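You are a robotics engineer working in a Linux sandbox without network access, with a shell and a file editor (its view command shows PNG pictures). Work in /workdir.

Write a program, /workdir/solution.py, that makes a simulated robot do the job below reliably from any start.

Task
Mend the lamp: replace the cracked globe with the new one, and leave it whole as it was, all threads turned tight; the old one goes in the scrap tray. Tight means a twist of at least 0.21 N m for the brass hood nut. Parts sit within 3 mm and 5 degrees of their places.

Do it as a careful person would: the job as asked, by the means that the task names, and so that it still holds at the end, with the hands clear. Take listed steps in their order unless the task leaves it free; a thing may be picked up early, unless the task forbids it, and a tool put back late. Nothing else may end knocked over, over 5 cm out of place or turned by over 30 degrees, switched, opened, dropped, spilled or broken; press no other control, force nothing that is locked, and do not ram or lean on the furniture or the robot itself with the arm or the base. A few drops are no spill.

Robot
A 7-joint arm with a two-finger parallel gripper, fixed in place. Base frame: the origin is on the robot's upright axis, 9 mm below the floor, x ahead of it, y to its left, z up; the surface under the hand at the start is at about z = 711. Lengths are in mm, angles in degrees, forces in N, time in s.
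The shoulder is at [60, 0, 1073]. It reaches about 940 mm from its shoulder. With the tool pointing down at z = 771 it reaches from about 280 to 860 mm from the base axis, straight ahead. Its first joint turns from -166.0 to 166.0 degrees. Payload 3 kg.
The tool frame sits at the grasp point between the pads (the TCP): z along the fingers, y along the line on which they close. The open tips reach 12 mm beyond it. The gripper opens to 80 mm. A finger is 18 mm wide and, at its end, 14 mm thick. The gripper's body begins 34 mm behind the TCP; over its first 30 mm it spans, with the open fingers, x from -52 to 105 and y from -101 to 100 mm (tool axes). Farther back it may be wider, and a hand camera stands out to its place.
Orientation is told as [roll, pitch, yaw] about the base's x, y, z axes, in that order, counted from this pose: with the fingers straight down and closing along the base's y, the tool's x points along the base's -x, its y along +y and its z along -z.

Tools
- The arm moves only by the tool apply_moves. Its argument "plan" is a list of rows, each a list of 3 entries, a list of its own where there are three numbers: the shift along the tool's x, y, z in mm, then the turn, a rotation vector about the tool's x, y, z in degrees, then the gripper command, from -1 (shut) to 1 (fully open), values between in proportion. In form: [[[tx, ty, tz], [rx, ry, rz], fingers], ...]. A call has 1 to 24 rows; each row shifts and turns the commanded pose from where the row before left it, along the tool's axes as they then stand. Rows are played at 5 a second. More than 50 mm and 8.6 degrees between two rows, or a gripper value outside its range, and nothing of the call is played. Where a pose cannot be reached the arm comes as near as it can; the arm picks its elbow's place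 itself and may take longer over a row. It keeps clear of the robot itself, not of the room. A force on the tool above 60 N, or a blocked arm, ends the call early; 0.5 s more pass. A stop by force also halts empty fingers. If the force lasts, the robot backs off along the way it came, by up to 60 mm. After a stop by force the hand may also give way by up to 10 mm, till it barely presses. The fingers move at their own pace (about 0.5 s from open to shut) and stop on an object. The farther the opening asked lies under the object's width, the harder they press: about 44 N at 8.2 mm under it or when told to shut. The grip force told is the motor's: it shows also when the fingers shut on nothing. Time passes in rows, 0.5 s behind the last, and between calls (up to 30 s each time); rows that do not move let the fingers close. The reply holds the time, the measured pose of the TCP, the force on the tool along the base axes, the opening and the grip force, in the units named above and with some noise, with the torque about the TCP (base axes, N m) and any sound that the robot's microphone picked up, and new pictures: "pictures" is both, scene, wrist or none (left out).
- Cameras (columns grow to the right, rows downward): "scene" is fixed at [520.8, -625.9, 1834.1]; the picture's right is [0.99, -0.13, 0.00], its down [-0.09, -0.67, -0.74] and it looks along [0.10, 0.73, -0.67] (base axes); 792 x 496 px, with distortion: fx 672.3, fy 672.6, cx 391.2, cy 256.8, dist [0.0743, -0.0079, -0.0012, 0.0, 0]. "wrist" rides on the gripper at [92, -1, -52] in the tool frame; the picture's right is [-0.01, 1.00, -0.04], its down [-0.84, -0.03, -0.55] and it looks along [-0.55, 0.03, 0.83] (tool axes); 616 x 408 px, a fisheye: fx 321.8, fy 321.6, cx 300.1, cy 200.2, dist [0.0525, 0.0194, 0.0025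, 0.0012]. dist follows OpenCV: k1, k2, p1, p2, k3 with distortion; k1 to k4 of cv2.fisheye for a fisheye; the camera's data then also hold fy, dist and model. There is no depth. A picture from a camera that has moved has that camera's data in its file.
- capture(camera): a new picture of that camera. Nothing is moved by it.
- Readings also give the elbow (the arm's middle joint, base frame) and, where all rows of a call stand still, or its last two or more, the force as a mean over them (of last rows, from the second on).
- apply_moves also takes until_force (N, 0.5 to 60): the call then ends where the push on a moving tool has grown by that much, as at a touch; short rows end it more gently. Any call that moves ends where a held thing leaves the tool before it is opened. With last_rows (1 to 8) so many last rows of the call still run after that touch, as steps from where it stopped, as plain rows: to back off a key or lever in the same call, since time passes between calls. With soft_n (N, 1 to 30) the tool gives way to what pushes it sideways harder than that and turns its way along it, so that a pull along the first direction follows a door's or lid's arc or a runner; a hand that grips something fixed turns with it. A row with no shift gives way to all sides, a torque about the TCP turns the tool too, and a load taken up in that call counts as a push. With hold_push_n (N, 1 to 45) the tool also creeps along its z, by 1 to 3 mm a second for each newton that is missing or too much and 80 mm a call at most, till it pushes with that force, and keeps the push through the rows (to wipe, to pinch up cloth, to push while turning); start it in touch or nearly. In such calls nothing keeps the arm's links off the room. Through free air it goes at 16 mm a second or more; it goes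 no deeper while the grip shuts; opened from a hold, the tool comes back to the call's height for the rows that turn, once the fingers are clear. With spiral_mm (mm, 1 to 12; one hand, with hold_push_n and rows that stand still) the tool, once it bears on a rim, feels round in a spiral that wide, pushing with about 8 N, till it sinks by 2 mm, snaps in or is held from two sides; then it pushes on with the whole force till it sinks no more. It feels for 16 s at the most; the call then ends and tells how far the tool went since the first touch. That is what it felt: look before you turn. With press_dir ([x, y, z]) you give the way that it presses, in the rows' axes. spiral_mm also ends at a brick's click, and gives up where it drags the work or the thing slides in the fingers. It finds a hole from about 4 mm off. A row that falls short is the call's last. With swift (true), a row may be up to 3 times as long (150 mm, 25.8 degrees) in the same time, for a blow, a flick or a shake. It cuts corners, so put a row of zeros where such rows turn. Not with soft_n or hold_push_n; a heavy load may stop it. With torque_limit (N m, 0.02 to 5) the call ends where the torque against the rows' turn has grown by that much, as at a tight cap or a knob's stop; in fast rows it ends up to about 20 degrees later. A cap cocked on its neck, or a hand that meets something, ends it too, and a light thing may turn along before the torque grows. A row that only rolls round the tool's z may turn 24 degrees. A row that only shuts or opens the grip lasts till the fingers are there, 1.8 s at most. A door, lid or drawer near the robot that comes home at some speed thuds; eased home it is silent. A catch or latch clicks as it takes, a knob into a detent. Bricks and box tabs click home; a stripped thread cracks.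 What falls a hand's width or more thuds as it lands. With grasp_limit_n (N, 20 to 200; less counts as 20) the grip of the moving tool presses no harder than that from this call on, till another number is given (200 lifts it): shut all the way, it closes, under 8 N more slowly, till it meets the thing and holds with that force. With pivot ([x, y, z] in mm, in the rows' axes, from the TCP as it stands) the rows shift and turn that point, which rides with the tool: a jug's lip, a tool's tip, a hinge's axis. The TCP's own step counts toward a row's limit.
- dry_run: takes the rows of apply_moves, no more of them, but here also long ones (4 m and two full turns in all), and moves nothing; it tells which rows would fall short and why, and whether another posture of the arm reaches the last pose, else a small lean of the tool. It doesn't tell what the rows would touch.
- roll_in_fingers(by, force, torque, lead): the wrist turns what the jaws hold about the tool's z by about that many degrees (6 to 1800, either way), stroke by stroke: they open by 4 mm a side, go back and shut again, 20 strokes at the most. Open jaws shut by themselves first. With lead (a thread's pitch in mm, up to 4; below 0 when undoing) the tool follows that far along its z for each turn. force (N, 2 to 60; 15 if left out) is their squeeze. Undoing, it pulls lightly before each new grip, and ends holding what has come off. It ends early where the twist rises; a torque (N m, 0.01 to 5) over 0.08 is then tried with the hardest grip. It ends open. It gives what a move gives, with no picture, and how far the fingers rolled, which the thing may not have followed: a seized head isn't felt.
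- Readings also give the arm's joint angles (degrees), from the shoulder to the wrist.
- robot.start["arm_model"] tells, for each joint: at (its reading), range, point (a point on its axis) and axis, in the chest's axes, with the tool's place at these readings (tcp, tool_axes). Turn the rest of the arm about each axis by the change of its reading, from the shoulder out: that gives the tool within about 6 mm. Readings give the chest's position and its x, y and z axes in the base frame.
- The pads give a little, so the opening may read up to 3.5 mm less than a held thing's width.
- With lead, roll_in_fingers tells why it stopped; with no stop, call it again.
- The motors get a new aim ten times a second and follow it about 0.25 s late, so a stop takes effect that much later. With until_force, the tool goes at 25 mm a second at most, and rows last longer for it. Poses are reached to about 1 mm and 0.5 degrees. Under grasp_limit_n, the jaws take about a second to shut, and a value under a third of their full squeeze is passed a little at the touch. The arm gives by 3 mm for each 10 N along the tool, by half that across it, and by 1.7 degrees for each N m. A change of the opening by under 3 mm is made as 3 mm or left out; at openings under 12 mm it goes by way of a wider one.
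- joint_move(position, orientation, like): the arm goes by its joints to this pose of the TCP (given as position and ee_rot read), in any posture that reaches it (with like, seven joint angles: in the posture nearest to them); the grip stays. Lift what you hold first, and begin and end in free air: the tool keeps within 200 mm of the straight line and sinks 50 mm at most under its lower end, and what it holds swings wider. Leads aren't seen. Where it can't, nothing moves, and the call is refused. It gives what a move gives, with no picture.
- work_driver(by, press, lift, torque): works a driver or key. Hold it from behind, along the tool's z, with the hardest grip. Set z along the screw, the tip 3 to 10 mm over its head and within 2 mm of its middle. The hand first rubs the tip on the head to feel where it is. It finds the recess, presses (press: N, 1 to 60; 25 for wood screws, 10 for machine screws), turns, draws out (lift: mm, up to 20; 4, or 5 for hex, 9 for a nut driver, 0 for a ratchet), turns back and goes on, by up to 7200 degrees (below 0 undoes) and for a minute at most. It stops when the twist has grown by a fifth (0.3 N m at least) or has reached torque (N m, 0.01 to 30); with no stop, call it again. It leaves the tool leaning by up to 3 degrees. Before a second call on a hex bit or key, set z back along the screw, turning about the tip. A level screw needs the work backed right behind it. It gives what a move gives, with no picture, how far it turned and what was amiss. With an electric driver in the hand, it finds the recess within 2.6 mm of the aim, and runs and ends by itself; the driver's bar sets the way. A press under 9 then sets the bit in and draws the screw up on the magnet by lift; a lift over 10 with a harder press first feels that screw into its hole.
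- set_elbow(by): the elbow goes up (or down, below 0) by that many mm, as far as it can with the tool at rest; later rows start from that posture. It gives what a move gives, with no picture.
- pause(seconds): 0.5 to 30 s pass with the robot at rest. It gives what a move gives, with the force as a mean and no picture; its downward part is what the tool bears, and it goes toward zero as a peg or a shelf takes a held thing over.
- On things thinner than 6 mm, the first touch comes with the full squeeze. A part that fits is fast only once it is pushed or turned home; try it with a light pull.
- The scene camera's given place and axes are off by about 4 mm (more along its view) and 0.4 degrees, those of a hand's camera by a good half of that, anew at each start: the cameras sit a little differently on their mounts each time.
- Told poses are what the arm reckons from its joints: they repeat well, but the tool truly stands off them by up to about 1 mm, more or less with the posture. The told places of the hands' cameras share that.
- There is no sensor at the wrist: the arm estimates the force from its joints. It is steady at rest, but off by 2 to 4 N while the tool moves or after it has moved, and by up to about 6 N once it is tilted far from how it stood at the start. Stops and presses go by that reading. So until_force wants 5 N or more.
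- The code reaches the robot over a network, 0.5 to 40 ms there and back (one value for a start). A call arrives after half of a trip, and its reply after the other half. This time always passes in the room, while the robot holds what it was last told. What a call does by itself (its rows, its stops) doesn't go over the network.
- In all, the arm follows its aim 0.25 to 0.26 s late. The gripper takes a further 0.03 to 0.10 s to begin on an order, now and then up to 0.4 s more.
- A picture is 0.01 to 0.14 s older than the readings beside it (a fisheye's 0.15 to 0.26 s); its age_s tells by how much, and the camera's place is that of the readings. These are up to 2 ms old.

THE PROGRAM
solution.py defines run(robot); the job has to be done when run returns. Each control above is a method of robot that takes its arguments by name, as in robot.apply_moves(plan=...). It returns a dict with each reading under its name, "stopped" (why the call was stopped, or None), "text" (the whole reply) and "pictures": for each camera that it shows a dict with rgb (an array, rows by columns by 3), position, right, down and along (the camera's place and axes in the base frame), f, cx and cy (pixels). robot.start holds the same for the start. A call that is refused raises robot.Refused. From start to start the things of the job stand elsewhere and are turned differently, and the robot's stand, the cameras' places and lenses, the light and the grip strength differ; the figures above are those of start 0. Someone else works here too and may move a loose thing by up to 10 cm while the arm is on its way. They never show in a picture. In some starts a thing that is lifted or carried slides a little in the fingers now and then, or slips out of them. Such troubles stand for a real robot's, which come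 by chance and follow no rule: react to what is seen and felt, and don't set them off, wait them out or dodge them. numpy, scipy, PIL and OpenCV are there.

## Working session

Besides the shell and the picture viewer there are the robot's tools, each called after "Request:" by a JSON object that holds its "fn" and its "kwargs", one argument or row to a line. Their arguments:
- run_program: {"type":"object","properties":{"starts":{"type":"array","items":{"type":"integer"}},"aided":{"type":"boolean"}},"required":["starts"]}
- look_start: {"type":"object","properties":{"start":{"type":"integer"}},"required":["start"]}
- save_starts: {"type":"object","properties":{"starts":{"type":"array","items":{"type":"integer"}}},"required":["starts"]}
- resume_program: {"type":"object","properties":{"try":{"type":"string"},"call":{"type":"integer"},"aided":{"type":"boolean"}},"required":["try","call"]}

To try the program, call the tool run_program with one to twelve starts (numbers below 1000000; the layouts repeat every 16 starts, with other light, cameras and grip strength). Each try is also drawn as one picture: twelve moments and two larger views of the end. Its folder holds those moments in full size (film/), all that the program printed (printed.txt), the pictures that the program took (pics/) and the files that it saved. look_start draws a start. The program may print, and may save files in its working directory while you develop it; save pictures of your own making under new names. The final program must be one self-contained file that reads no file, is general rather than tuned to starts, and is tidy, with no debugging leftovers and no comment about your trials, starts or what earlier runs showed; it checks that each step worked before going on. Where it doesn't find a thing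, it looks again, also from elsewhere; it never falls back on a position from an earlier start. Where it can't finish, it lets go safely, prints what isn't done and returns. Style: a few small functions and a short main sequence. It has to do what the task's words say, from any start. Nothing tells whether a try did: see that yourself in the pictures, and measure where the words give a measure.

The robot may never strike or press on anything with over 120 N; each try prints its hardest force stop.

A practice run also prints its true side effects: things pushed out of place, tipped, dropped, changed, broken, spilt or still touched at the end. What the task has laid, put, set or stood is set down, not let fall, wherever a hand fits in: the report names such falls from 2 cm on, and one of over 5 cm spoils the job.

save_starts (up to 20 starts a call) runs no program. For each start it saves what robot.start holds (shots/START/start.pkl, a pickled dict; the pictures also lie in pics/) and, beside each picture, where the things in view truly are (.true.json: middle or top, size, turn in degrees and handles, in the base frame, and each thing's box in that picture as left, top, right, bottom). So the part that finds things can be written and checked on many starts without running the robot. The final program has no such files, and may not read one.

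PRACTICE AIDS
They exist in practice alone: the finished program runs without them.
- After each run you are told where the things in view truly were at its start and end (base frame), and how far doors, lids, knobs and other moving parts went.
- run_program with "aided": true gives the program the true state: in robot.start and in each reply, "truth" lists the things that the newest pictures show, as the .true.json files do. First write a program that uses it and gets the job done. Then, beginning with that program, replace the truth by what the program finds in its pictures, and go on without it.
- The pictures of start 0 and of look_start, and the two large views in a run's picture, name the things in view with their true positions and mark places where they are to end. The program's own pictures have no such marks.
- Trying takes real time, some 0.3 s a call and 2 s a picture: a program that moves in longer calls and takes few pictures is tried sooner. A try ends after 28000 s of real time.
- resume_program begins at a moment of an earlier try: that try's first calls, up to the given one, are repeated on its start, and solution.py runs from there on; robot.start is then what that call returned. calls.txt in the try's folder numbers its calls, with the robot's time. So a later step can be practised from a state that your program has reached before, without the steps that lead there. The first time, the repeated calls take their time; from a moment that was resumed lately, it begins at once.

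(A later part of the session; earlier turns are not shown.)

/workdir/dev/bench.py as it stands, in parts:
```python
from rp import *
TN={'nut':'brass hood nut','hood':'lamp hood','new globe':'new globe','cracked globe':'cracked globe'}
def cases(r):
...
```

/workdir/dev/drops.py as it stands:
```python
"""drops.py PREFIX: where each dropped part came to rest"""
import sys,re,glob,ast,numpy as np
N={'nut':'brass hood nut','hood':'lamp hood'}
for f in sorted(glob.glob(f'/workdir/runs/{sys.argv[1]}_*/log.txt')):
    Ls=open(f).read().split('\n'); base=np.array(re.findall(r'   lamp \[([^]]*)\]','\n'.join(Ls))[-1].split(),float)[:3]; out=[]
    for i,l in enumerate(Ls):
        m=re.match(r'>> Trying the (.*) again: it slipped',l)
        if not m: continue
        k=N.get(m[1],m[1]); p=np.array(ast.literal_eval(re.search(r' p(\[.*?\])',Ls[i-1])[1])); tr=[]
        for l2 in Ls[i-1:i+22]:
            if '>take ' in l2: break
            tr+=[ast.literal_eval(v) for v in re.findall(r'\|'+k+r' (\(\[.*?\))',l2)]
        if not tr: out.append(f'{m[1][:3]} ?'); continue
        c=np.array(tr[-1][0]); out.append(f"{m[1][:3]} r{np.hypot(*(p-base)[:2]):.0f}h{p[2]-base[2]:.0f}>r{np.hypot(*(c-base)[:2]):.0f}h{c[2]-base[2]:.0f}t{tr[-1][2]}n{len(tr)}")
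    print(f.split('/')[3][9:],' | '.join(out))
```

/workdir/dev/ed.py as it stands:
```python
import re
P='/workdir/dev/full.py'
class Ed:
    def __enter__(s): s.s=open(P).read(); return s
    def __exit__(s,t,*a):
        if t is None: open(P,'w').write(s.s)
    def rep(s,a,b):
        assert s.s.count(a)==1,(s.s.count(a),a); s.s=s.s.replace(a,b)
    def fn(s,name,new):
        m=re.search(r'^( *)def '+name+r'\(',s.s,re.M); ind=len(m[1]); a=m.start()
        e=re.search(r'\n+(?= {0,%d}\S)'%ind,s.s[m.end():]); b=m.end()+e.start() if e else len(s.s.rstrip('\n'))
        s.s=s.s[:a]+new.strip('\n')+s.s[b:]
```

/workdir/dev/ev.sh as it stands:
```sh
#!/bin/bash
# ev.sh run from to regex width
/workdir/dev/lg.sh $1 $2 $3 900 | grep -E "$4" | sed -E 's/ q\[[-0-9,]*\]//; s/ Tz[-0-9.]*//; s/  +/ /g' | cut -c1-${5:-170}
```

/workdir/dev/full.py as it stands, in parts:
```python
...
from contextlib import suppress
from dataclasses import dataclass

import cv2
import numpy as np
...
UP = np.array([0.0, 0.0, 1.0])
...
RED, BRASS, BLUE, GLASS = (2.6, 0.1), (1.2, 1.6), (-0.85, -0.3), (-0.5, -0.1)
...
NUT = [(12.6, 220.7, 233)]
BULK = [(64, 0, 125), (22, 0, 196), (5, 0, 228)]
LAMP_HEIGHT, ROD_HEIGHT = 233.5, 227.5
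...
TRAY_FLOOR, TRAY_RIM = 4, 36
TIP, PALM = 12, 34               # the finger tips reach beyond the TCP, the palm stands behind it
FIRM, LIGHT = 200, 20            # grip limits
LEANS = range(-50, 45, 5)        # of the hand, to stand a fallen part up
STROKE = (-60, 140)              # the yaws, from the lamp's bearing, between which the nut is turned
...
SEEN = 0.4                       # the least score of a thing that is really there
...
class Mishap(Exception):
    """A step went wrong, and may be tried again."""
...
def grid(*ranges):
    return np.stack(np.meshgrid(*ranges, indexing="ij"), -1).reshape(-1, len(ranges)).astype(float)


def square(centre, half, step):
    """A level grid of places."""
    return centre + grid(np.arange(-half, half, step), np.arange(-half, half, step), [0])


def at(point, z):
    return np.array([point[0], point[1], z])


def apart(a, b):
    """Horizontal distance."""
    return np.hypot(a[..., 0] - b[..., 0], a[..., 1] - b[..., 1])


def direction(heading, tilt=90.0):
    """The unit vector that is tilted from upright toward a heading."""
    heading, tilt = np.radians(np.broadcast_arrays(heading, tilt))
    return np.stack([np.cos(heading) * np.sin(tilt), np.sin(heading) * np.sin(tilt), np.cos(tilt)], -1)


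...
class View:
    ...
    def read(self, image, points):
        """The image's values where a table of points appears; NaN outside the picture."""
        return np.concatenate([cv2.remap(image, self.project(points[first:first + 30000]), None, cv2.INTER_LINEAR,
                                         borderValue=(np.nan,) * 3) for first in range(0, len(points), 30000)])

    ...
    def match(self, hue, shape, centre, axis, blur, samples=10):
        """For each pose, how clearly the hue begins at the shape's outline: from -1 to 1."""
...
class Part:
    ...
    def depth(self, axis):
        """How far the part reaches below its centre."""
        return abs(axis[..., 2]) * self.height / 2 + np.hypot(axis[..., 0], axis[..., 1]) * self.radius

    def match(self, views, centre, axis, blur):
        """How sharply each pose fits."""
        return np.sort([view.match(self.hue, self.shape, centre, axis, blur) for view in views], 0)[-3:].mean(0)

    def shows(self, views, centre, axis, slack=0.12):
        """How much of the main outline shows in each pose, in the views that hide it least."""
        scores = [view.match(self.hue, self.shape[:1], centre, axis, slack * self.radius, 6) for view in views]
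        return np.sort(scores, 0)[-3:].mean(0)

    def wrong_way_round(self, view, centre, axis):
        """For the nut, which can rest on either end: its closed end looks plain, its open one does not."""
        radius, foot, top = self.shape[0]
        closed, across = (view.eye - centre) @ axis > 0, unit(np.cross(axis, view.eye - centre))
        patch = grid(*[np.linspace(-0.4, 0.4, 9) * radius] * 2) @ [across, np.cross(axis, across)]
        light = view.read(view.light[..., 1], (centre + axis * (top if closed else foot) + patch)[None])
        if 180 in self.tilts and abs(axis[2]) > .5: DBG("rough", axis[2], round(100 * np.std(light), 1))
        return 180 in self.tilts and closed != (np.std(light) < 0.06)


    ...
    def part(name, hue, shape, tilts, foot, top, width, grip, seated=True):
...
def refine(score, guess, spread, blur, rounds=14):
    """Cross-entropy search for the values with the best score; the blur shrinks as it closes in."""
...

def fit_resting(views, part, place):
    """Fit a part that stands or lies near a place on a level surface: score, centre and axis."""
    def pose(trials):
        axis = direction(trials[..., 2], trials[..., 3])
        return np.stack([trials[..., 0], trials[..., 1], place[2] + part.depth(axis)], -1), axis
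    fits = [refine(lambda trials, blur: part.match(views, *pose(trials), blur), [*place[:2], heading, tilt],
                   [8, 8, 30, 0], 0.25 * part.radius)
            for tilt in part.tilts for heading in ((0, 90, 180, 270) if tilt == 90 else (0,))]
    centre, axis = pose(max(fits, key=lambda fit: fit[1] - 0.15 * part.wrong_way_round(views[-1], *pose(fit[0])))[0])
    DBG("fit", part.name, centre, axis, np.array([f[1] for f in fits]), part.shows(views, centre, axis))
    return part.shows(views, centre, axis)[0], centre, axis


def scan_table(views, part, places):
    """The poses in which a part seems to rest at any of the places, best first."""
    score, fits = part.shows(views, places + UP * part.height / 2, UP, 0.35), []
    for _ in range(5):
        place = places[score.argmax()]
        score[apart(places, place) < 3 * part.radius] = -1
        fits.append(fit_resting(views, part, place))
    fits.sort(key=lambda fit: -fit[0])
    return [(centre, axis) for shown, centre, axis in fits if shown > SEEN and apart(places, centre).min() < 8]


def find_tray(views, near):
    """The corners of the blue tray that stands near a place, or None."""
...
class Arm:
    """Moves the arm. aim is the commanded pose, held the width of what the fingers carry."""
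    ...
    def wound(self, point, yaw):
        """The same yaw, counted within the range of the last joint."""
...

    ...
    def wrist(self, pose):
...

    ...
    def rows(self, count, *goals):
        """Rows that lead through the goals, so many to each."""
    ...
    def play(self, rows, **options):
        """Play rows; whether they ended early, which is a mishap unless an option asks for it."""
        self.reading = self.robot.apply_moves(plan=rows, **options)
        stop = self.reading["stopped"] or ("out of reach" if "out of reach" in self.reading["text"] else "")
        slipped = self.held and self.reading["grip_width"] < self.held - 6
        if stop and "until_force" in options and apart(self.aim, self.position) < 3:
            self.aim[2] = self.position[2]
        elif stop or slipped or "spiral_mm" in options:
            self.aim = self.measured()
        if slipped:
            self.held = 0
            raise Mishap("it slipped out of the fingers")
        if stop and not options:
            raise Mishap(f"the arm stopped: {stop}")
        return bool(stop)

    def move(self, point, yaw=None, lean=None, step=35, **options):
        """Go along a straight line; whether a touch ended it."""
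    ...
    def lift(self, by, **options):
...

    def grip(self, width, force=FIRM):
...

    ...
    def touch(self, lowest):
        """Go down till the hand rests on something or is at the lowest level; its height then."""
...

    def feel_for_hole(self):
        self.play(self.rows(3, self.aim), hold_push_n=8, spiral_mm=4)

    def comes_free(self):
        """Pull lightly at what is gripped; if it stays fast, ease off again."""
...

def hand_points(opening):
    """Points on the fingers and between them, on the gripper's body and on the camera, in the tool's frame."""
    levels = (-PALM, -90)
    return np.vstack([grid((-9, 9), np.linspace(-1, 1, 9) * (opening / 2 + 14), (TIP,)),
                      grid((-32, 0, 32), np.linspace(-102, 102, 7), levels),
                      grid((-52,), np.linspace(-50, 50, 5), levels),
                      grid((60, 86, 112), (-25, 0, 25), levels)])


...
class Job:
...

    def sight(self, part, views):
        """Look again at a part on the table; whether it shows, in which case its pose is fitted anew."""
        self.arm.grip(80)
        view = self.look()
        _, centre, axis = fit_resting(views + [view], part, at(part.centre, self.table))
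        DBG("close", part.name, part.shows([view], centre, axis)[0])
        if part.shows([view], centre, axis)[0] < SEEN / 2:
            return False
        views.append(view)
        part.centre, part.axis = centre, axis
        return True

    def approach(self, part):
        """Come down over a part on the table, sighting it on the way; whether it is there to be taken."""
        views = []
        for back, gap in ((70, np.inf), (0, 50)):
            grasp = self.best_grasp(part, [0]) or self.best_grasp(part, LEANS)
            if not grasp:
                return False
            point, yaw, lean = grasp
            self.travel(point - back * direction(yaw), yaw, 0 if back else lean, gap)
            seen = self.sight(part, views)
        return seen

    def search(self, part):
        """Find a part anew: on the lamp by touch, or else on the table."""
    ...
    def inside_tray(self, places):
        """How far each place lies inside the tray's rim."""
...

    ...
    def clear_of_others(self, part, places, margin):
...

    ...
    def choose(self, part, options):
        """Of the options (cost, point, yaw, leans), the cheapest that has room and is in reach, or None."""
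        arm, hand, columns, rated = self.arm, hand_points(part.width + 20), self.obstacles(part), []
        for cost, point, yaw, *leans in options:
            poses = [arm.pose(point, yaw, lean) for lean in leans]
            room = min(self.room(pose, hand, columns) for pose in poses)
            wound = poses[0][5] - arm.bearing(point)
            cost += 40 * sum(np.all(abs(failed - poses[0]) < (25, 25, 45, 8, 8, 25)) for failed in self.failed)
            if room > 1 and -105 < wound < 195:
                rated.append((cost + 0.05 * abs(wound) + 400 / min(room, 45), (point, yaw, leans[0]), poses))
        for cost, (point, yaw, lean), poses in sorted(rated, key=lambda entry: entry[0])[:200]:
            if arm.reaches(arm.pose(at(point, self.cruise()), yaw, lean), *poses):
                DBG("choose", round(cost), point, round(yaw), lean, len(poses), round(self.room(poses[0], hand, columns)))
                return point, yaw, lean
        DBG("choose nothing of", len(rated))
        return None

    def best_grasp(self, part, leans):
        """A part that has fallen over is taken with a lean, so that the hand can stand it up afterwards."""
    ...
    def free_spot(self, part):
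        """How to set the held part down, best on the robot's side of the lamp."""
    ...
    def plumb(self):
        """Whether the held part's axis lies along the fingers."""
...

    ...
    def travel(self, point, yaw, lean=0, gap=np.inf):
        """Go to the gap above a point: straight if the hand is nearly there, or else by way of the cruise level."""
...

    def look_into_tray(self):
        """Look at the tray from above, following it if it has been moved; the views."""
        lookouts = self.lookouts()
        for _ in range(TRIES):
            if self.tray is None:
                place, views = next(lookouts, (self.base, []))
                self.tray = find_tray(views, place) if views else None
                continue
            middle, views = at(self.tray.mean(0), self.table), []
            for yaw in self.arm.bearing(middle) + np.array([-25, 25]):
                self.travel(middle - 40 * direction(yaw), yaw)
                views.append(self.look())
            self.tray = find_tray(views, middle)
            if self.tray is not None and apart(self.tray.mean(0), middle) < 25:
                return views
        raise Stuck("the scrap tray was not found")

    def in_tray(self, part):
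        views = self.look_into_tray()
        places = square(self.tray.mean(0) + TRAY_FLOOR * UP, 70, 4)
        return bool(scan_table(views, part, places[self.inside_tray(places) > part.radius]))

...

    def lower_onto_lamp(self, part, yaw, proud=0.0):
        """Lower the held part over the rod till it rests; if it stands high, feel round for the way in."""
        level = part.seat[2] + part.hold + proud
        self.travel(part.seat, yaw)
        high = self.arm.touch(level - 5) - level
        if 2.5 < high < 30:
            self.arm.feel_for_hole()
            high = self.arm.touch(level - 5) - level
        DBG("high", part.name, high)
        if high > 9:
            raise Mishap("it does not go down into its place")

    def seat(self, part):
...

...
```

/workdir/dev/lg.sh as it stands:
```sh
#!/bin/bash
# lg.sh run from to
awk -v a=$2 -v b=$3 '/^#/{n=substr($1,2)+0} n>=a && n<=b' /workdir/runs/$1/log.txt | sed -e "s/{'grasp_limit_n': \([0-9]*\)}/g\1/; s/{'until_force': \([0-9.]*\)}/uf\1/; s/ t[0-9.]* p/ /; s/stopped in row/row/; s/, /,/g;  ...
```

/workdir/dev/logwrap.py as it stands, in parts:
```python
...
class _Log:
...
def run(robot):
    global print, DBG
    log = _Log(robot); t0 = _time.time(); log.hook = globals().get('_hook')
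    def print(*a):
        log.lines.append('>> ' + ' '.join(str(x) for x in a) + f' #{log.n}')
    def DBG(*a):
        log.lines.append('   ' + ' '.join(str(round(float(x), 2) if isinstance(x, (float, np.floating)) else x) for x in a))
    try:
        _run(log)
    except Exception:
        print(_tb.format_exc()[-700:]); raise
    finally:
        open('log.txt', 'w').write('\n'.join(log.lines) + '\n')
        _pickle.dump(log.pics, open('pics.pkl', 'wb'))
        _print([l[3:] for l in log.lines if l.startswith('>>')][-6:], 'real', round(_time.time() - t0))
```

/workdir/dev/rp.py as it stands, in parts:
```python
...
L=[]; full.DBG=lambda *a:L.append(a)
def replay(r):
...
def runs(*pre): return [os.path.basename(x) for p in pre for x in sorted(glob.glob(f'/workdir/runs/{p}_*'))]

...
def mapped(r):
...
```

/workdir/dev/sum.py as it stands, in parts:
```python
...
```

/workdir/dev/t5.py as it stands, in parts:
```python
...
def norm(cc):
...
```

```bash
cd /workdir/dev && cat > e3.py <<'EOF'
from ed import Ed
with Ed() as e:
    e.rep("BULK = [(64, 0, 125), (22, 0, 196), (5, 0, 228)]","BULK = [(60, 0, 20), (55, 0, 75), (48, 0, 112), (37, 0, 132), (16, 0, 196), (5, 0, 228)]")
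    e.rep("LEANS = range(-50, 45, 5)        # of the hand, to stand a fallen part up","LEANS = range(-55, 45, 5)        # of the hand, to stand a fallen part up or to get close to the lamp")
    e.rep('''its closed end looks plain, its open one does not."""''','''a dark hole shows in its open end only."""''')
    e.rep('''        if 180 in self.tilts and abs(axis[2]) > .5: DBG("rough", axis[2], round(100 * np.std(light), 1))
        return 180 in self.tilts and closed != (np.std(light) < 0.06)''','''        return 180 in self.tilts and closed != (np.median(light) - np.percentile(light, 10) < 0.12)''')
    e.fn('fit_resting','''
def fit_resting(views, part, place):
    """Fit a part that stands or lies near a place on a level surface: how well it shows, its centre and its axis."""
    def pose(trials):
        axis = direction(trials[..., 2], trials[..., 3])
        return np.stack([trials[..., 0], trials[..., 1], place[2] + part.depth(axis)], -1), axis
    fits = []
    for heading, tilt in [(0, tilt) for tilt in part.tilts] + [(90, 90), (180, 90), (270, 90)] * (90 in part.tilts):
        values, sharp = refine(lambda trials, blur: part.match(views, *pose(trials), blur),
                               [*place[:2], heading, tilt], [8, 8, 30, 0], 0.25 * part.radius)
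        shown = part.shows(views, *pose(values))[0]
        fits.append((sharp + 0.3 * shown - 0.15 * part.wrong_way_round(views[-1], *pose(values)), shown, *pose(values)))
    DBG("fit", part.name, *max(fits, key=itemgetter(0))[2:], np.array([f[0] for f in fits]), max(fits, key=itemgetter(0))[1])
    return max(fits, key=itemgetter(0))[1:]
''')
    e.rep("from dataclasses import dataclass\n","from dataclasses import dataclass\nfrom operator import itemgetter\n")
    e.rep("fits.sort(key=lambda fit: -fit[0])","fits.sort(key=itemgetter(0), reverse=True)")
    e.rep("sorted(rated, key=lambda entry: entry[0])","sorted(rated, key=itemgetter(0))")
    e.rep('''        elif stop or slipped or "spiral_mm" in options:''','''        elif stop or slipped:''')
    e.rep('''    def feel_for_hole(self):
        self.play(self.rows(3, self.aim), hold_push_n=8, spiral_mm=4)

''','')
    e.fn('hand_points','''
def hand_points(opening):
    """Points on the fingers and between them, on the gripper's body and on the camera, in the tool's frame."""
    return np.vstack([grid((-9, 9), np.linspace(-1, 1, 9) * (opening / 2 + 14), (TIP,)),
                      grid((-32, 0, 32), np.linspace(-102, 102, 9), (-PALM, -90)),
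                      grid((-52,), np.linspace(-50, 50, 5), (-47, -90)),
                      grid((55, 78, 100), (-25, 0, 25), (-50,)), grid((112,), (-25, 0, 25), (-64, -90))])
''')
    e.rep("def sight(self, part, views):","def sight(self, part, views, least=SEEN / 2):")
    e.rep("        if part.shows([view], centre, axis)[0] < SEEN / 2:","        if part.shows([view], centre, axis)[0] < least:")
    e.rep("for back, gap in ((70, np.inf), (0, 50)):","for back, gap, least in ((70, np.inf, SEEN), (0, 50, SEEN / 2)):")
    e.rep("seen = self.sight(part, views)","seen = self.sight(part, views, least)")
    e.rep("if room > 1 and","if room > 2 and")
    e.fn('lower_onto_lamp','''
    def lower_onto_lamp(self, part, yaw, proud=0.0):
        """Lower the held part over the rod till it rests. It may have slid a little in the fingers."""
        level = part.seat[2] + part.hold + proud
        self.travel(part.seat, yaw)
        high = self.arm.touch(level - 5) - level
        DBG("high", part.name, high)
        if high > 9:
            raise Mishap("it does not go down into its place")
''')
    e.rep('''        self.look_into_tray()
        spot =''','''        if self.tray is None or not self.plumb():
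            self.look_into_tray()
        spot =''')
EOF
python3 e3.py; cat > t.py <<'EOF'
from rp import *
from dataclasses import replace
def one(r):
    job,d=replay(r); out=[]
    I=[i for i,e in enumerate(d) if 'look_into_tray' in e['where']]
    if not I: return out
    near=np.array(d[I[0]]['A']['scrap tray top']['top'],float) if 'scrap tray top' in d[I[0]]['A'] else None
    for i in (I[0],I[-2]):
        views=[d[i]['v'],d[i+1]['v']]; A=d[i]['A']; t=A['scrap tray']; c=at(t.get('centre',t.get('top')),job.table)
        job.tray=find_tray(views,c); g=np.array(A['cracked globe']['centre']); inside=apart(g,c)<50 and g[2]<job.table+60
        places = square(job.tray.mean(0) + TRAY_FLOOR * UP, 70, 4); places=places[job.inside_tray(places) > job.old.radius]; sc=[]
        for hue in (None,BRASS):
            L.clear(); scan_table(views,replace(job.old,hue=hue),places); sc.append(max([l[-1] for l in L if apart(places,l[2]).min()<8] or [-1]))
        out.append((inside,*sc))
    return out
from multiprocessing import Pool
with Pool(2) as P: R=np.array(sum(P.map(one,runs('017','019'),1),[]),float)
for k in (1,0): print(k,np.sort(R[R[:,0]==k,1:],0).T)
EOF
OMP_NUM_THREADS=1 timeout 560 python3 t.py
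```

```text
1 [[0.68 0.78 0.8  0.81 0.82 0.82 0.83 0.83 0.84 0.85 0.86 0.86 0.87 0.87 0.93 0.94 0.94 0.97 0.97]
 [0.61 0.76 0.78 0.78 0.78 0.79 0.79 0.81 0.81 0.82 0.84 0.84 0.84 0.85 0.91 0.93 0.93 0.97 0.97]]
0 [[ 0.29  0.32  0.32  0.33  0.34  0.34  0.36  0.37  0.37  0.38  0.39  0.39  0.4   0.4   0.43  0.43  0.44  0.44  0.47  0.47  0.52  0.52  0.92]
 [-1.   -1.   -1.   -0.27 -0.22 -0.2  -0.19 -0.15 -0.13 -0.12 -0.1  -0.1  -0.05 -0.05 -0.03 -0.02  0.02  0.02  0.07  0.08  0.34  0.34  0.91]]
```

```bash
cd /workdir/dev && cat > e4.py <<'EOF'
from ed import Ed
with Ed() as e:
    e.rep("from dataclasses import dataclass\n","from dataclasses import dataclass, replace\n")
    e.fn('in_tray','''
    def in_tray(self, part):
        """Whether the sooty globe shows in the tray, against whose blue it has a warm hue."""
        views = self.look_into_tray()
        places = square(self.tray.mean(0) + TRAY_FLOOR * UP, 70, 4)
        return bool(scan_table(views, replace(part, hue=BRASS), places[self.inside_tray(places) > part.radius]))
''')
EOF
python3 e4.py; cat > mc.py <<'EOF'
from rp import *
def one(r):
    job,d=mapped(r); rng=np.random.default_rng(0); g0=job.new.centre.copy(); bad=[]; n=0
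    job.arm.reaches=lambda *P: all(norm(job.arm.wrist(p)-job.arm.shoulder)<716 for p in P)
    for p in (job.nut,job.hood): p.centre=at(job.free_spot(p)[0],job.table+p.height/2)
    job.old.centre=job.tray.mean(0)+UP*40; p=job.new
    while n<25:
        h=rng.uniform(0,360); c=at(g0,job.table+p.radius)+direction(h)*rng.uniform(55,110); ax=direction(h+rng.normal(0,25))
        if len(job.clear_of_others(p,c+np.array([-.2,.2])[:,None]*p.height*ax,p.radius))<2: continue
        n+=1; p.centre,p.axis=c,ax
        if not job.best_grasp(p,LEANS): bad.append((int(apart(c,job.base)),int(apart(c,job.arm.shoulder))))
    return r,int(apart(g0,job.base)),int(apart(g0,job.arm.shoulder)),len(bad),bad[:6]
from multiprocessing import Pool
with Pool(2) as P:
    for x in P.map(one,runs('019')+['017_start103','017_start107','017_start109','017_start112','017_start114'],1): print(x)
EOF
OMP_NUM_THREADS=1 timeout 560 python3 mc.py
```

```text
('019_start100', 233, 724, 0, [])
('019_start101', 251, 806, 0, [])
('019_start102', 137, 732, 3, [(137, 808), (97, 778), (123, 801)])
('019_start104', 180, 674, 0, [])
('019_start105', 143, 700, 3, [(128, 787), (154, 789), (113, 782)])
('019_start106', 129, 729, 5, [(91, 827), (120, 821), (86, 719), (76, 825), (129, 818)])
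('019_start108', 191, 540, 0, [])
('019_start110', 144, 725, 3, [(113, 757), (133, 772), (114, 759)])
('019_start111', 126, 745, 4, [(118, 824), (142, 830), (105, 817), (150, 831)])
('019_start113', 189, 583, 0, [])
('019_start115', 142, 692, 4, [(106, 767), (135, 775), (95, 654), (145, 777)])
('019_start127', 126, 745, 4, [(117, 824), (142, 830), (104, 817), (150, 831)])
('017_start103', 203, 749, 0, [])
('017_start107', 256, 640, 0, [])
('017_start109', 164, 612, 1, [(103, 534)])
('017_start112', 260, 609, 0, [])
('017_start114', 137, 625, 3, [(79, 653), (111, 675), (121, 682)])
```

```bash
cd /workdir/dev && cat full.py logwrap.py hook_drop.py > ../solution.py; sed -i "s/_print(\[l\[3:\] for l in log.lines if l.startswith('>>')\]\[-6:\]/_print([l[3:60] for l in log.lines if l.startswith('>>')][-1:]/" logwrap.py; cat full.py logwrap.py hook_drop.py > ../solution.py; python3 -c "import sys; sys.path.insert(0,'..'); import solution"
```

```text
(no output)
```

Request:
{"fn": "run_program", "kwargs": {
  "starts": [115,127,102,113,118,119,120,121,122,123,124,125],
  "aided": true
}}

```text
start 115: the program ran to its end; ended at 1067 s after 840 calls; force stops 0; side effects: none; picture: runs/021_start115/film.png
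truly, at the start (base frame, mm): new globe middle [716.0, 210.0, 745.0], turned 83.0 degrees; lamp hood middle [667.0, 341.0, 919.0], turned -48.0 degrees; brass hood nut middle [667.0, 341.0, 942.0], turned -48.0 degrees; cracked globe middle [667.0, 341.0, 874.0], turned -48.0 degrees; scrap tray top [420.0, 595.0, 712.0], turned -33.0 degrees
truly, at the end (base frame, mm): 
['Stopped, because the hood could not be put in its place. '] real 717

start 127: the program ran to its end; ended at 547 s after 447 calls; force stops 0; side effects: none; picture: runs/021_start127/film.png
truly, at the start (base frame, mm): new globe middle [756.0, 265.0, 709.0], turned -14.0 degrees; lamp hood middle [685.0, 370.0, 880.0], turned -48.0 degrees; brass hood nut middle [685.0, 370.0, 902.0], turned -48.0 degrees; cracked globe middle [685.0, 370.0, 835.0], turned -48.0 degrees; scrap tray top [413.0, 465.0, 676.0], turned -57.0 degrees
truly, at the end (base frame, mm): new globe middle [756.0, 265.0, 709.0], turned -14.0 degrees; lamp hood middle [457.0, 284.0, 685.0], turned 66.0 degrees; brass hood nut middle [549.0, 289.0, 681.0], turned -138.0 degrees; cracked globe middle [685.0, 370.0, 835.0], turned -48.0 degrees; scrap tray top [413.0, 465.0, 676.0], turned -57.0 degrees
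['Stopped, because the hood is nowhere within sight and rea'] real 424

start 102: the program ran to its end; ended at 518 s after 396 calls; force stops 0; side effects: none; picture: runs/021_start102/film.png
truly, at the start (base frame, mm): new globe middle [755.0, 238.0, 688.0], turned 147.0 degrees; lamp hood middle [662.0, 340.0, 838.0], turned -57.0 degrees; brass hood nut middle [662.0, 340.0, 857.0], turned -57.0 degrees; cracked globe middle [662.0, 340.0, 799.0], turned -57.0 degrees; scrap tray top [478.0, 604.0, 659.0], turned -65.0 degrees
truly, at the end (base frame, mm): new globe middle [755.0, 238.0, 688.0], turned 147.0 degrees; lamp hood middle [326.0, 173.0, 667.0], turned -91.0 degrees; brass hood nut middle [524.0, 260.0, 663.0], turned 57.0 degrees; cracked globe middle [663.0, 339.0, 799.0], turned -56.0 degrees; scrap tray top [478.0, 604.0, 659.0], turned -65.0 degrees
['Stopped, because the hood is nowhere within sight and rea'] real 432

start 113: the program ran to its end; ended at 908 s after 634 calls; force stops 0; side effects: none; picture: runs/021_start113/film.png
truly, at the start (base frame, mm): new globe middle [620.0, 170.0, 783.0], turned -15.0 degrees; lamp hood middle [630.0, 358.0, 939.0], turned -50.0 degrees; brass hood nut middle [630.0, 358.0, 960.0], turned -50.0 degrees; cracked globe middle [630.0, 358.0, 899.0], turned -50.0 degrees; scrap tray top [531.0, 660.0, 753.0], turned -18.0 degrees
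truly, at the end (base frame, mm): new globe middle [630.0, 358.0, 899.0], turned -23.0 degrees; lamp hood middle [631.0, 357.0, 939.0], turned -56.0 degrees; brass hood nut middle [630.0, 358.0, 960.0], turned 161.0 degrees; cracked globe middle [531.0, 666.0, 778.0], turned 143.0 degrees; scrap tray top [526.0, 665.0, 753.0], turned -20.0 degrees
['The lamp is mended, and the cracked globe is in the scrap'] real 718

start 118: the program ran to its end; ended at 899 s after 659 calls; force stops 0; side effects: none; picture: runs/021_start118/film.png
truly, at the start (base frame, mm): new globe middle [755.0, 238.0, 688.0], turned 147.0 degrees; lamp hood middle [662.0, 340.0, 838.0], turned -57.0 degrees; brass hood nut middle [662.0, 340.0, 857.0], turned -57.0 degrees; cracked globe middle [662.0, 340.0, 799.0], turned -57.0 degrees; scrap tray top [478.0, 604.0, 659.0], turned -65.0 degrees
truly, at the end (base frame, mm): new globe middle [663.0, 341.0, 799.0], turned 65.0 degrees; lamp hood middle [663.0, 341.0, 838.0], turned -17.0 degrees; brass hood nut middle [662.0, 340.0, 857.0], turned -60.0 degrees; cracked globe middle [477.0, 607.0, 692.0], turned -61.0 degrees; scrap tray top [479.0, 606.0, 659.0], turned -65.0 degrees; leaflet middle [965.0, 348.0, 779.0], turned -63.0 degrees
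['Stopped, because the nut bore only 0.17 N m. Not done: sc'] real 769

start 119: the program ran to its end; ended at 1193 s after 871 calls; force stops 0; side effects: none; picture: runs/021_start119/film.png
truly, at the start (base frame, mm): new globe middle [676.0, -427.0, 770.0], turned 75.0 degrees; lamp hood middle [726.0, -232.0, 929.0], turned -96.0 degrees; brass hood nut middle [726.0, -232.0, 950.0], turned -96.0 degrees; cracked globe middle [726.0, -232.0, 888.0], turned -96.0 degrees; scrap tray top [671.0, 95.0, 740.0], turned -127.0 degrees
truly, at the end (base frame, mm): new globe middle [726.0, -232.0, 888.0], turned 85.0 degrees; lamp hood middle [726.0, -232.0, 929.0], turned -96.0 degrees; brass hood nut middle [726.0, -232.0, 950.0], turned 155.0 degrees; cracked globe middle [677.0, 101.0, 774.0], turned -69.0 degrees; scrap tray top [672.0, 98.0, 740.0], turned -127.0 degrees
['Stopped, because the nut bore only 0.15 N m. Not done: sc'] real 1007

start 120: the program ran to its end; ended at 814 s after 654 calls; force stops 0; side effects: none; picture: runs/021_start120/film.png
truly, at the start (base frame, mm): new globe middle [476.0, 528.0, 683.0], turned -24.0 degrees; lamp hood middle [384.0, 376.0, 849.0], turned -44.0 degrees; brass hood nut middle [384.0, 376.0, 871.0], turned -44.0 degrees; cracked globe middle [384.0, 376.0, 806.0], turned -44.0 degrees; scrap tray top [302.0, 611.0, 651.0], turned -73.0 degrees
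truly, at the end (base frame, mm): 
['Stopped, because the hood could not be put in its place. '] real 600

start 121: the program ran to its end; ended at 571 s after 478 calls; force stops 0; side effects: none; picture: runs/021_start121/film.png
truly, at the start (base frame, mm): new globe middle [668.0, 351.0, 755.0], turned -166.0 degrees; lamp hood middle [588.0, 468.0, 930.0], turned -42.0 degrees; brass hood nut middle [588.0, 468.0, 953.0], turned -42.0 degrees; cracked globe middle [588.0, 468.0, 884.0], turned -42.0 degrees; scrap tray top [477.0, 689.0, 721.0], turned -28.0 degrees
truly, at the end (base frame, mm): 
['Stopped, because the hood is nowhere within sight and rea'] real 428

start 122: the program ran to its end; ended at 871 s after 682 calls; force stops 0; side effects: mend nut on the floor; picture: runs/021_start122/film.png
truly, at the start (base frame, mm): new globe middle [578.0, 514.0, 713.0], turned -90.0 degrees; lamp hood middle [538.0, 635.0, 862.0], turned -39.0 degrees; brass hood nut middle [538.0, 635.0, 882.0], turned -39.0 degrees; cracked globe middle [538.0, 635.0, 823.0], turned -39.0 degrees; scrap tray top [320.0, 723.0, 684.0], turned 12.0 degrees
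truly, at the end (base frame, mm): new globe middle [578.0, 514.0, 713.0], turned -90.0 degrees; lamp hood middle [538.0, 635.0, 862.0], turned -39.0 degrees; cracked globe middle [538.0, 635.0, 823.0], turned -39.0 degrees; scrap tray top [320.0, 723.0, 684.0], turned 12.0 degrees
['Stopped, because the nut could not be put in its place. N'] real 642

start 123: the program ran to its end; ended at 706 s after 494 calls; force stops 0; side effects: none; picture: runs/021_start123/film.png
truly, at the start (base frame, mm): new globe middle [614.0, 319.0, 703.0], turned -35.0 degrees; lamp hood middle [546.0, 564.0, 852.0], turned -38.0 degrees; brass hood nut middle [546.0, 564.0, 872.0], turned -38.0 degrees; cracked globe middle [546.0, 564.0, 813.0], turned -38.0 degrees; scrap tray top [344.0, 676.0, 674.0], turned -53.0 degrees
truly, at the end (base frame, mm): new globe middle [546.0, 565.0, 813.0], turned -16.0 degrees; lamp hood middle [546.0, 565.0, 852.0], turned -39.0 degrees; brass hood nut middle [546.0, 564.0, 872.0], turned -38.0 degrees; cracked globe middle [345.0, 678.0, 706.0], turned -10.0 degrees; scrap tray top [344.0, 676.0, 674.0], turned -53.0 degrees
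['The lamp is mended, and the cracked globe is in the scrap'] real 559

start 124: the program ran to its end; ended at 903 s after 662 calls; force stops 0; side effects: mend hood was dropped, not set down; mend nut was dropped, not set down; picture: runs/021_start124/film.png
truly, at the start (base frame, mm): new globe middle [581.0, -157.0, 816.0], turned 88.0 degrees; lamp hood middle [713.0, -20.0, 999.0], turned -85.0 degrees; brass hood nut middle [713.0, -20.0, 1023.0], turned -85.0 degrees; cracked globe middle [713.0, -20.0, 952.0], turned -85.0 degrees; scrap tray top [694.0, 343.0, 781.0], turned -45.0 degrees
truly, at the end (base frame, mm): new globe middle [714.0, -20.0, 952.0], turned 96.0 degrees; lamp hood middle [713.0, -21.0, 999.0], turned -129.0 degrees; brass hood nut middle [713.0, -20.0, 1023.0], turned -178.0 degrees; cracked globe middle [695.0, 342.0, 821.0], turned -122.0 degrees; scrap tray top [694.0, 343.0, 781.0], turned -45.0 degrees
['The lamp is mended, and the cracked globe is in the scrap'] real 706

start 125: the program ran to its end; ended at 696 s after 484 calls; force stops 0; side effects: none; picture: runs/021_start125/film.png
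truly, at the start (base frame, mm): new globe middle [573.0, 336.0, 868.0], turned -38.0 degrees; lamp hood middle [451.0, 445.0, 1053.0], turned -38.0 degrees; brass hood nut middle [451.0, 445.0, 1077.0], turned -38.0 degrees; cracked globe middle [451.0, 445.0, 1005.0], turned -38.0 degrees; scrap tray top [253.0, 523.0, 832.0], turned -76.0 degrees
truly, at the end (base frame, mm): new globe middle [451.0, 445.0, 1005.0], turned -119.0 degrees; lamp hood middle [452.0, 446.0, 1053.0], turned -29.0 degrees; brass hood nut middle [451.0, 445.0, 1077.0], turned 47.0 degrees; cracked globe middle [254.0, 524.0, 872.0], turned -17.0 degrees; scrap tray top [253.0, 523.0, 832.0], turned -76.0 degrees
['The lamp is mended, and the cracked globe is in the scrap'] real 562
```

```bash
cd /workdir/dev && python3 sum.py 021 | cut -c1-330; ./ev.sh 021_start127 165 240 '>>|choose|fit hood|close|\|hood' 150 | head -16
```

```text
021_start102 BAD ['nut: slip. #114', 'hood: slip. #245', 'hood: the fingers met something on their way down. #298', 'Stopped, because the hood is nowhere within sight and reach. Not done: take']
021_start113 OK  ['nut: slip. #121', 'hood: slip. #245', 'cracked globe: slip. #308', 'nut: slip. #454', 'nut: its thread did not catch. #503']
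021_start115 BAD ['hood: slip. #141', 'new globe: slip. #238', 'hood: the fingers missed it. #312', 'hood: the fingers met something on their way down. #365', 'hood: the fingers missed it. #421', 'hood: the fingers missed it. #477', 'hood: the fingers missed it. #533', 'hood: the fingers met something on their way down. #571', '
021_start118 OK  ['nut: slip. #114', 'hood: slip. #175', 'cracked globe: slip. #207', 'hood: slip. #288', 'hood: it does not go down into its place. #333', 'Stopped, because the nut bore only 0.17 N m. Not done: screw the nut tight.']
021_start119 OK  ['nut: slip. #142', 'nut: slip. #213', 'nut: slip. #289', 'hood: slip. #470', 'nut: slip. #546', 'Stopped, because the nut bore only 0.15 N m. Not done: screw the nut tight.']
021_start120 BAD ['nut: slip. #122', 'hood: slip. #217', 'hood: the fingers met something on their way down. #281', 'hood: the fingers met something on their way down. #319', 'hood: the fingers met something on their way down. #357', 'hood: the fingers met something on their way down. #395', 'hood: the fingers met something on t
021_start121 BAD ['nut: slip. #135', 'hood: slip. #199', 'hood: the fingers met something on their way down. #236', 'hood: the fingers missed it. #333', 'hood: the fingers met something on their way down. #371', 'Stopped, because the hood is nowhere within sight and reach. Not done: take']
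021_start122 BAD ['nut: slip. #135', 'nut: there is no room for the hand. #195', 'nut: there is no room for the hand. #256', 'nut: there is no room for the hand. #317', 'nut: there is no room for the hand. #378', 'nut: there is no room for the hand. #439', 'nut: there is no room for the hand. #500', 'nut: the fingers missed it. 
021_start123 OK  ['hood: slip. #141', 'cracked globe: slip. #220', 'nut: slip. #357']
021_start124 OK  ['nut: slip. #121', 'hood: slip. #185', 'cracked globe: slip. #246', 'hood: slip. #328', 'nut: slip. #451']
021_start125 OK  ['new globe: slip. #214']
021_start127 BAD ['nut: slip. #126', 'hood: slip. #169', 'hood: the fingers met something on their way down. #265', 'hood: the fingers met something on their way down. #318', 'Stopped, because the hood is nowhere within sight and reach. Not done: take']
#165 set_down>travel>rise [686.0,372.1,962.0] [0.2,0.0,30.8] F[-0.1,-1.4,0.4] w30.7/37.2 |hood ([685,370,948],-47,0)
#166 park>set_down>travel [462.2,238.1,961.8] [0.1,0.0,30.8] F[1.5,-0.7,0.6] w30.7/37.1 |hood ([461,237,948],-47,0)
#169 park>set_down>travel [462.1,239.5,844.3] [0.0,-0.2,30.9] F[0.9,-0.9,1.6] w7.3/0.0 |hood ([457,282,685],66,180)
>> Trying the hood again: it slipped out of the fingers. #169
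#170 <lambda>>grip g200 [462.1,239.5,844.3] [0.0,-0.2,30.9] F[1.0,-0.9,1.5] w52.0/0.1 
 fit hood [470.91 300.34 686.45] [-0. 0. 1.] [0.23] 0.3
 fit hood [339.21 438.88 686.45] [ 0. -0. 1.] [-0.] -0.14
 fit hood [791.45 212.71 686.45] [ 0. -0. 1.] [0.02] 0.14
 fit hood [705.07 597.71 686.45] [ 0. -0. 1.] [-0.05] -0.01
 fit hood [632.89 660.65 686.45] [0. 0. 1.] [-0.1] -0.19
 fit hood [463.69 296.98 686.45] [ 0. -0. 1.] [0.58] 0.96
 fit hood [770.92 404.5 686.45] [ 0. -0. 1.] [0.22] 0.4
 fit hood [331.93 438.6 686.45] [ 0. -0. 1.] [0.16] 0.29
 fit hood [705.45 593.77 686.45] [ 0. -0. 1.] [-0.01] 0.0
 fit hood [726.22 267.42 686.45] [ 0. -0. 1.] [0.06] 0.22
 choose 14 [463.69 296.98 699.61] 320 0.0 1 41
```

```bash
cd /workdir/dev && python3 drops.py 021; for r in 118 119; do ./ev.sh 021_start$r 400 2000 'twists|feel nut|high nut|>>' 330 | tail -8; done
```

```text
102 nut r97h261>r89h8t0n1 | hoo ?
113 nut r93h272>r94h8t0n1 | hoo r211h111>r214h12t0n1 | cra r130h305>r216h26t90n1 | nut r116h269>r130h8t0n1
115 hoo r129h292>r151h22t133n1 | new r139h172>r138h37t0n1 | hoo r246h79>r235h13t180n2
118 nut r150h262>r139h7t0n1 | hoo r0h259>r2h182t0n4 | cra r0h233>r2h143t0n2 | hoo r261h69>r255h11t0n1
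119 nut r142h274>r295h8t180n1 | nut ? | nut r166h150>r172h11t86n1 | hoo r210h71>r203h12t0n1 | nut r79h273>r91h8t0n1
120 nut r210h103>r284h12t86n1 | hoo r121h282>r241h13t180n1 | hoo r208h46>r198h19t148n3
121 nut r26h299>r169h9t0n1 | hoo r227h295>r192h13t180n1
122 nut r66h264>r470h-677t86n1
123 hoo r130h259>r281h12t0n1 | cra r232h291>r237h36t0n1 | nut r158h222>r160h8t0n1
124 nut r151h308>r142h9t0n1 | hoo r195h306>r151h14t0n1 | cra r1h317>r1h175t0n3 | hoo ? | nut r117h306>r124h9t0n1
125 new r164h160>r143h40t0n1
127 nut r1h293>r1h235t0n1 | hoo r259h171>r245h12t180n1
#596 <lambda>>screw_on [662.8,340.8,863.9] [0.0,0.0,-30.5] F[-2.3,-0.9,-0.7] w23.8/17.5 
#598 <lambda>>screw_on>regrip_nut [662.6,341.5,864.5] [0.0,0.0,-30.5] F[-1.6,0.0,-2.3] w40.6/0.0 
#599 <lambda>>screw_on>regrip_nut [662.2,341.2,864.8] [0.2,0.2,169.6] F[-1.8,0.0,-2.4] w40.6/0.0 
#600 <lambda>>screw_on>grip g20 [662.3,341.4,864.6] [0.2,0.2,169.6] F[-0.8,0.6,-1.2] w24.4/17.6 
#601 <lambda>>screw_on [662.8,340.6,864.1] [-0.1,0.0,-30.5] F[-1.9,0.7,-2.2] w23.8/17.6 
 twists -0.09 [ 0.32 0.36 0.32 0.26 0.37 0.22 0.28 0.3 0.21 0.11 0.14 0.14 0.11 0.01 0.11 -0.11 -0.03 0.06 0.16 0.33 0.36 0.23 0.27 0.18 0.15 0.11 0.04 -0.08 0.01 0.11 0.26 0.51]
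 feel nut 0.2
>> Stopped,because the nut bore only 0.17 N m. Not done: screw the nut tight. #657
#807 <lambda>>screw_on [725.2,-230.2,957.0] [0.2,-0.1,-78.8] F[2.3,2.6,-0.1] w22.3/15.5 
#809 <lambda>>screw_on>regrip_nut [724.9,-230.7,956.9] [0.2,-0.1,-78.8] F[1.0,1.0,-0.6] w39.4/0.1 
#810 <lambda>>screw_on>regrip_nut [724.3,-230.7,956.1] [-0.4,0.0,121.6] F[0.0,0.5,-1.2] w39.4/0.1 
#811 <lambda>>screw_on>grip g20 [724.9,-230.6,956.6] [-0.4,0.0,121.2] F[-1.3,1.1,-0.7] w22.3/19.7 
#812 <lambda>>screw_on [725.3,-230.6,956.6] [0.3,-0.1,-78.9] F[0.9,0.2,-0.5] w22.3/20.1 
 twists 0.06 [ 0.09 0.24 0.29 0.39 0.35 0.27 0.29 0.27 0.25 0.23 0.29 0.14 0.22 0.16 0.14 0.15 -0.09 0.06 -0.05 0.25 0.42 0.32 0.3 0.39 0.39 0.29 0.24 0.07 -0.03 -0.09 -0.08 -0.01]
 feel nut 0.1
>> Stopped,because the nut bore only 0.15 N m. Not done: screw the nut tight. #869
```

```bash
cd /workdir/dev && cat > tw.py <<'EOF'
import sys,re,glob,numpy as np
np.set_printoptions(precision=2,linewidth=250,suppress=True)
for f in sorted(glob.glob(f'/workdir/runs/{sys.argv[1]}/log.txt')):
    Ls=open(f).read().split('\n'); I=[i for i,l in enumerate(Ls) if l.startswith('   twists')]
    if not I: continue
    yaw=None; R=[]
    for l in Ls[:I[-1]]:
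        m=re.search(r'nut \(\[.*?\], (-?\d+)',l); yaw=int(m[1]) if m else yaw
        if 'tighten>regrip' in l: R=[]
        if 'tighten>twist' in l: m=re.search(r'Tz(\S+) w(\S+)/(\S+)',l); R.append([*map(float,m.groups()),yaw])
    R=np.array(R); print(f.split('/')[3],'F',R[-1,2],'turned',(R[11,3]-R[-1,3]+20)%360-20,'T',' '.join(f'{100*x:.0f}' for x in R[:12,0]),'|',' '.join(f'{100*x:.0f}' for x in R[12:,0]))
    if len(sys.argv)>2: print('  yaw',' '.join(f'{x:.0f}' for x in R[11:,3]),'\n  w',' '.join(f'{x:.1f}' for x in R[12:,1]))
EOF
python3 tw.py '021_start11[89]' v; python3 tw.py '021_start12*'; python3 tw.py '019_*'
```

```text
021_start118 F 36.9 turned 2.0 T -8 -9 -2 -15 -17 -7 -1 -11 -14 -5 -12 -9 | 23 27 23 17 28 13 19 21 12 2 5 5 2 -8 2 -20 -12 -3 7 24 27 14 18 9 6 2 -5 -17 -8 2 17 42
  yaw -58 -58 -58 -58 -59 -59 -59 -59 -59 -59 -59 -59 -59 -59 -59 -59 -59 -59 -59 -59 -59 -60 -60 -60 -60 -60 -60 -60 -60 -60 -60 -60 -60 
  w 23.2 23.2 23.5 23.8 23.8 23.8 24.1 24.1 24.1 24.1 24.1 23.8 23.8 23.5 23.5 23.2 23.2 23.2 23.2 23.5 23.8 24.1 24.1 24.1 24.1 24.1 24.1 23.8 23.5 23.2 23.2 23.2
021_start119 F 52.1 turned 3.0 T 5 1 10 8 11 4 0 6 7 -5 7 14 | 15 30 35 45 41 33 35 33 31 29 35 20 28 22 20 21 -3 12 1 31 48 38 36 45 45 35 30 13 3 -3 -2 5
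  yaw 158 158 158 158 158 158 158 157 157 157 157 157 157 157 157 157 157 157 157 157 156 156 156 156 156 155 155 155 155 155 155 155 155 
  w 21.4 21.1 21.1 21.1 21.4 21.7 21.7 21.7 22.0 22.0 22.0 22.0 22.0 22.0 21.7 21.7 21.4 21.4 21.1 21.1 21.4 21.4 21.7 22.0 22.0 22.0 22.0 22.0 22.0 21.7 21.7 21.4
021_start123 F 67.5 turned 14.0 T 7 6 0 -5 -12 -1 -2 -2 7 5 2 4 | 72 35 47 85 97 87
021_start124 F 37.3 turned 1.0 T -40 -23 -33 -14 -37 -21 -22 -24 -26 -23 -11 -12 | 38 17 1 18 16 25
021_start125 F 60.5 turned 9.0 T 1 0 0 -3 -6 2 -1 -6 -10 -5 -7 -11 | 70 55 66 83 91 85
019_start100 F 41.3 turned 5.0 T 14 9 1 2 11 9 20 13 4 11 17 7 | 59 40 32 15 27 26 37 33 44 47 74 72 75
019_start101 F 48.4 turned 3.0 T -8 -9 -2 -4 -6 -4 -6 -9 -5 -9 -8 0 | 45 36 29 27 26 26 45 77
019_start104 F 48.7 turned 9.0 T 10 13 15 3 -3 5 16 25 15 -9 4 3 | 24 39 26 45 45 54 41 70 60
019_start106 F 63.0 turned 10.0 T 13 9 18 19 19 5 15 7 26 17 10 12 | 81 70 72 109 90 63
```

```bash
cd /workdir/dev && ./ev.sh 021_start124 0 2000 'FORCED|>>|high|feel |heard' 150 | head -40; cat > probe.py <<'EOF'

def run(robot):
    arm = Arm(robot); arm.aim[5] = arm.wound(arm.position, arm.aim[5])
    def yaw(): return [int(t['yaw']) for t in arm.reading['truth'] if 'nut' in t['name']][0]
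    def steps(d, n):
        out = []
        for _ in range(n):
            arm.move(arm.aim, arm.aim[5] + d); out.append(f"{yaw()}:{100 * arm.reading['wrist_torque'][2]:.0f}")
        print(d, ' '.join(out))
    arm.grip(40); steps(180, 1); steps(-2, 5); arm.grip(0)
    steps(-3, 20); steps(-20, 3); steps(-60, 1); steps(3, 30); steps(-1.5, 40)
    arm.grip(40); arm.lift(50)
EOF
cat full.py probe.py > ../solution.py
```

```text
 feel nut 6.4
#42 <lambda>>take>travel [714.1,-20.3,1082.9] [-0.1,-0.1,-2.0] F[0.1,0.4,-1.1] w14.8/0.1 
#43 <lambda>>take>travel [713.9,-20.0,1079.2] [-0.1,-0.1,-2.0] F[-0.6,-0.7,1.1] w14.8/0.0 
#44 <lambda>>take>grip g200 [713.9,-20.0,1079.3] [-0.1,-0.1,-2.0] F[-0.7,-0.6,1.1] w46.8/0.0 
#45 <lambda>>take uf12 [714.2,-20.2,1030.1] [-0.1,-0.1,-2.0] F[-1.7,-0.8,0.8] w46.8/0.1 
#50 <lambda>>take>unscrew [712.3,-19.0,1030.6] [-0.2,-0.2,138.6] F[-9.8,-0.1,2.7] w25.0/37.8 |nut ([713,-20,1023],116,0)
#57 <lambda>>take>unscrew [713.1,-19.6,1031.2] [0.2,0.0,138.3] F[-5.7,-0.7,2.8] w26.0/36.8 |nut ([713,-20,1024],-44,0)
#64 <lambda>>take>unscrew [712.4,-19.1,1032.0] [0.2,-0.1,138.2] F[-10.3,1.0,1.9] w25.0/36.9 |nut ([713,-20,1025],156,0)
#71 <lambda>>take>unscrew [712.6,-19.2,1032.6] [0.1,0.0,138.4] F[-8.3,0.9,2.3] w25.8/36.9 |nut ([713,-20,1025],-3,0)
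#78 <lambda>>take>unscrew [712.3,-19.1,1032.9] [-0.1,0.1,138.4] F[-9.7,2.1,2.7] w25.5/36.8 |nut ([713,-20,1026],-162,0)
#85 <lambda>>take>unscrew [712.6,-19.3,1034.0] [0.2,0.0,138.4] F[-7.7,-0.9,2.0] w25.5/36.8 |nut ([713,-20,1027],39,0)
#92 <lambda>>take>unscrew [712.9,-19.4,1034.2] [-0.1,-0.1,138.3] F[-5.9,0.4,1.5] w25.2/36.9 |nut ([713,-20,1027],-118,0)
#99 <lambda>>take>unscrew [712.4,-19.2,1035.3] [0.1,0.0,138.6] F[-6.5,0.7,2.7] w25.5/37.0 |nut ([713,-20,1028],83,0)
#106 <lambda>>take>unscrew [712.4,-19.2,1035.4] [0.0,0.0,138.4] F[-8.9,2.0,1.4] w25.5/36.9 |nut ([713,-20,1028],-76,0)
#113 <lambda>>take>unscrew [713.1,-19.5,1035.2] [0.2,-0.3,138.5] F[-6.7,0.7,-0.7] w25.2/37.0 |nut ([713,-20,1029],125,0)
#117 <lambda>>take>lift [714.0,-20.2,1088.4] [0.1,-0.2,138.1] F[-0.3,-0.2,-2.2] w25.2/36.5 |nut ([714,-21,1082],124,0)
 FORCED drop ('nut','park')
>> Trying the nut again: it slipped out of the fingers. #121
#122 <lambda>>grip g200 [572.9,36.9,1084.6] [-0.1,-0.2,-17.9] F[-0.9,-0.4,0.0] w46.5/0.2 
 feel nut -7.4
#156 <lambda>>take>travel [580.2,35.2,841.8] [0.1,0.1,-20.0] F[-0.2,-0.3,-0.3] w79.8/0.0 
#157 <lambda>>take>grip g200 [580.1,35.2,841.8] [0.1,0.1,-20.0] F[-0.1,-0.4,-0.2] w46.8/0.1 
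#158 <lambda>>take uf12 [580.5,35.9,792.1] [0.1,0.1,-20.0] F[-0.7,-0.3,1.2] w46.8/0.0 
#160 <lambda>>take>lift [579.9,35.0,835.8] [0.1,0.1,-20.0] F[-0.6,0.0,-1.7] w26.0/37.6 |nut ([581,34,830],-24,0)
#175 <lambda>>take>travel [712.8,-19.4,1081.9] [0.4,0.1,-1.9] F[-0.7,-0.2,-0.6] w80.0/0.0 
#176 <lambda>>take>travel [712.7,-19.1,1062.1] [0.3,0.1,-2.0] F[-0.8,-0.3,0.9] w80.0/0.0 
#177 <lambda>>take>grip g200 [712.7,-19.1,1062.2] [0.3,0.1,-1.5] F[-0.7,-0.1,0.4] w55.0/0.1 
#178 <lambda>>take uf12 [713.0,-18.9,1012.3] [0.3,0.1,-1.5] F[-0.4,-0.7,0.0] w55.0/0.1 
#180 <lambda>>take>lift [712.7,-18.9,1066.8] [0.3,0.1,-1.5] F[0.4,0.1,-0.1] w34.0/36.6 |hood ([713,-19,1053],-85,0)
 FORCED drop ('hood','park')
>> Trying the hood again: it slipped out of the fingers. #185
#186 <lambda>>grip g200 [518.4,-13.6,1082.9] [0.0,0.1,-1.9] F[-0.4,0.9,0.0] w55.0/0.2 
 feel hood -7.15
#220 <lambda>>take>travel [562.9,-12.3,854.9] [0.1,0.1,39.9] F[0.2,-0.2,-0.1] w80.0/0.2 
#221 <lambda>>take>grip g200 [562.9,-12.4,854.9] [0.1,0.0,39.9] F[0.2,-0.1,-0.1] w55.0/0.0 
#222 <lambda>>take uf12 [562.6,-12.3,805.7] [0.1,0.1,39.9] F[-1.2,-0.4,-0.7] w55.0/0.1 
#224 <lambda>>take>lift [562.2,-12.3,860.3] [0.1,0.0,39.9] F[-1.5,-0.7,-2.2] w34.0/37.0 |hood ([562,-13,845],-86,0)
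#242 <lambda>>discard>take uf12 [713.5,-18.4,994.1] [0.2,0.1,-1.5] F[-0.5,-1.9,-0.6] w74.0/0.1 
 FORCED drop ('cracked globe','scrap')
>> Trying the cracked globe again: it slipped out of the fingers. #246
```

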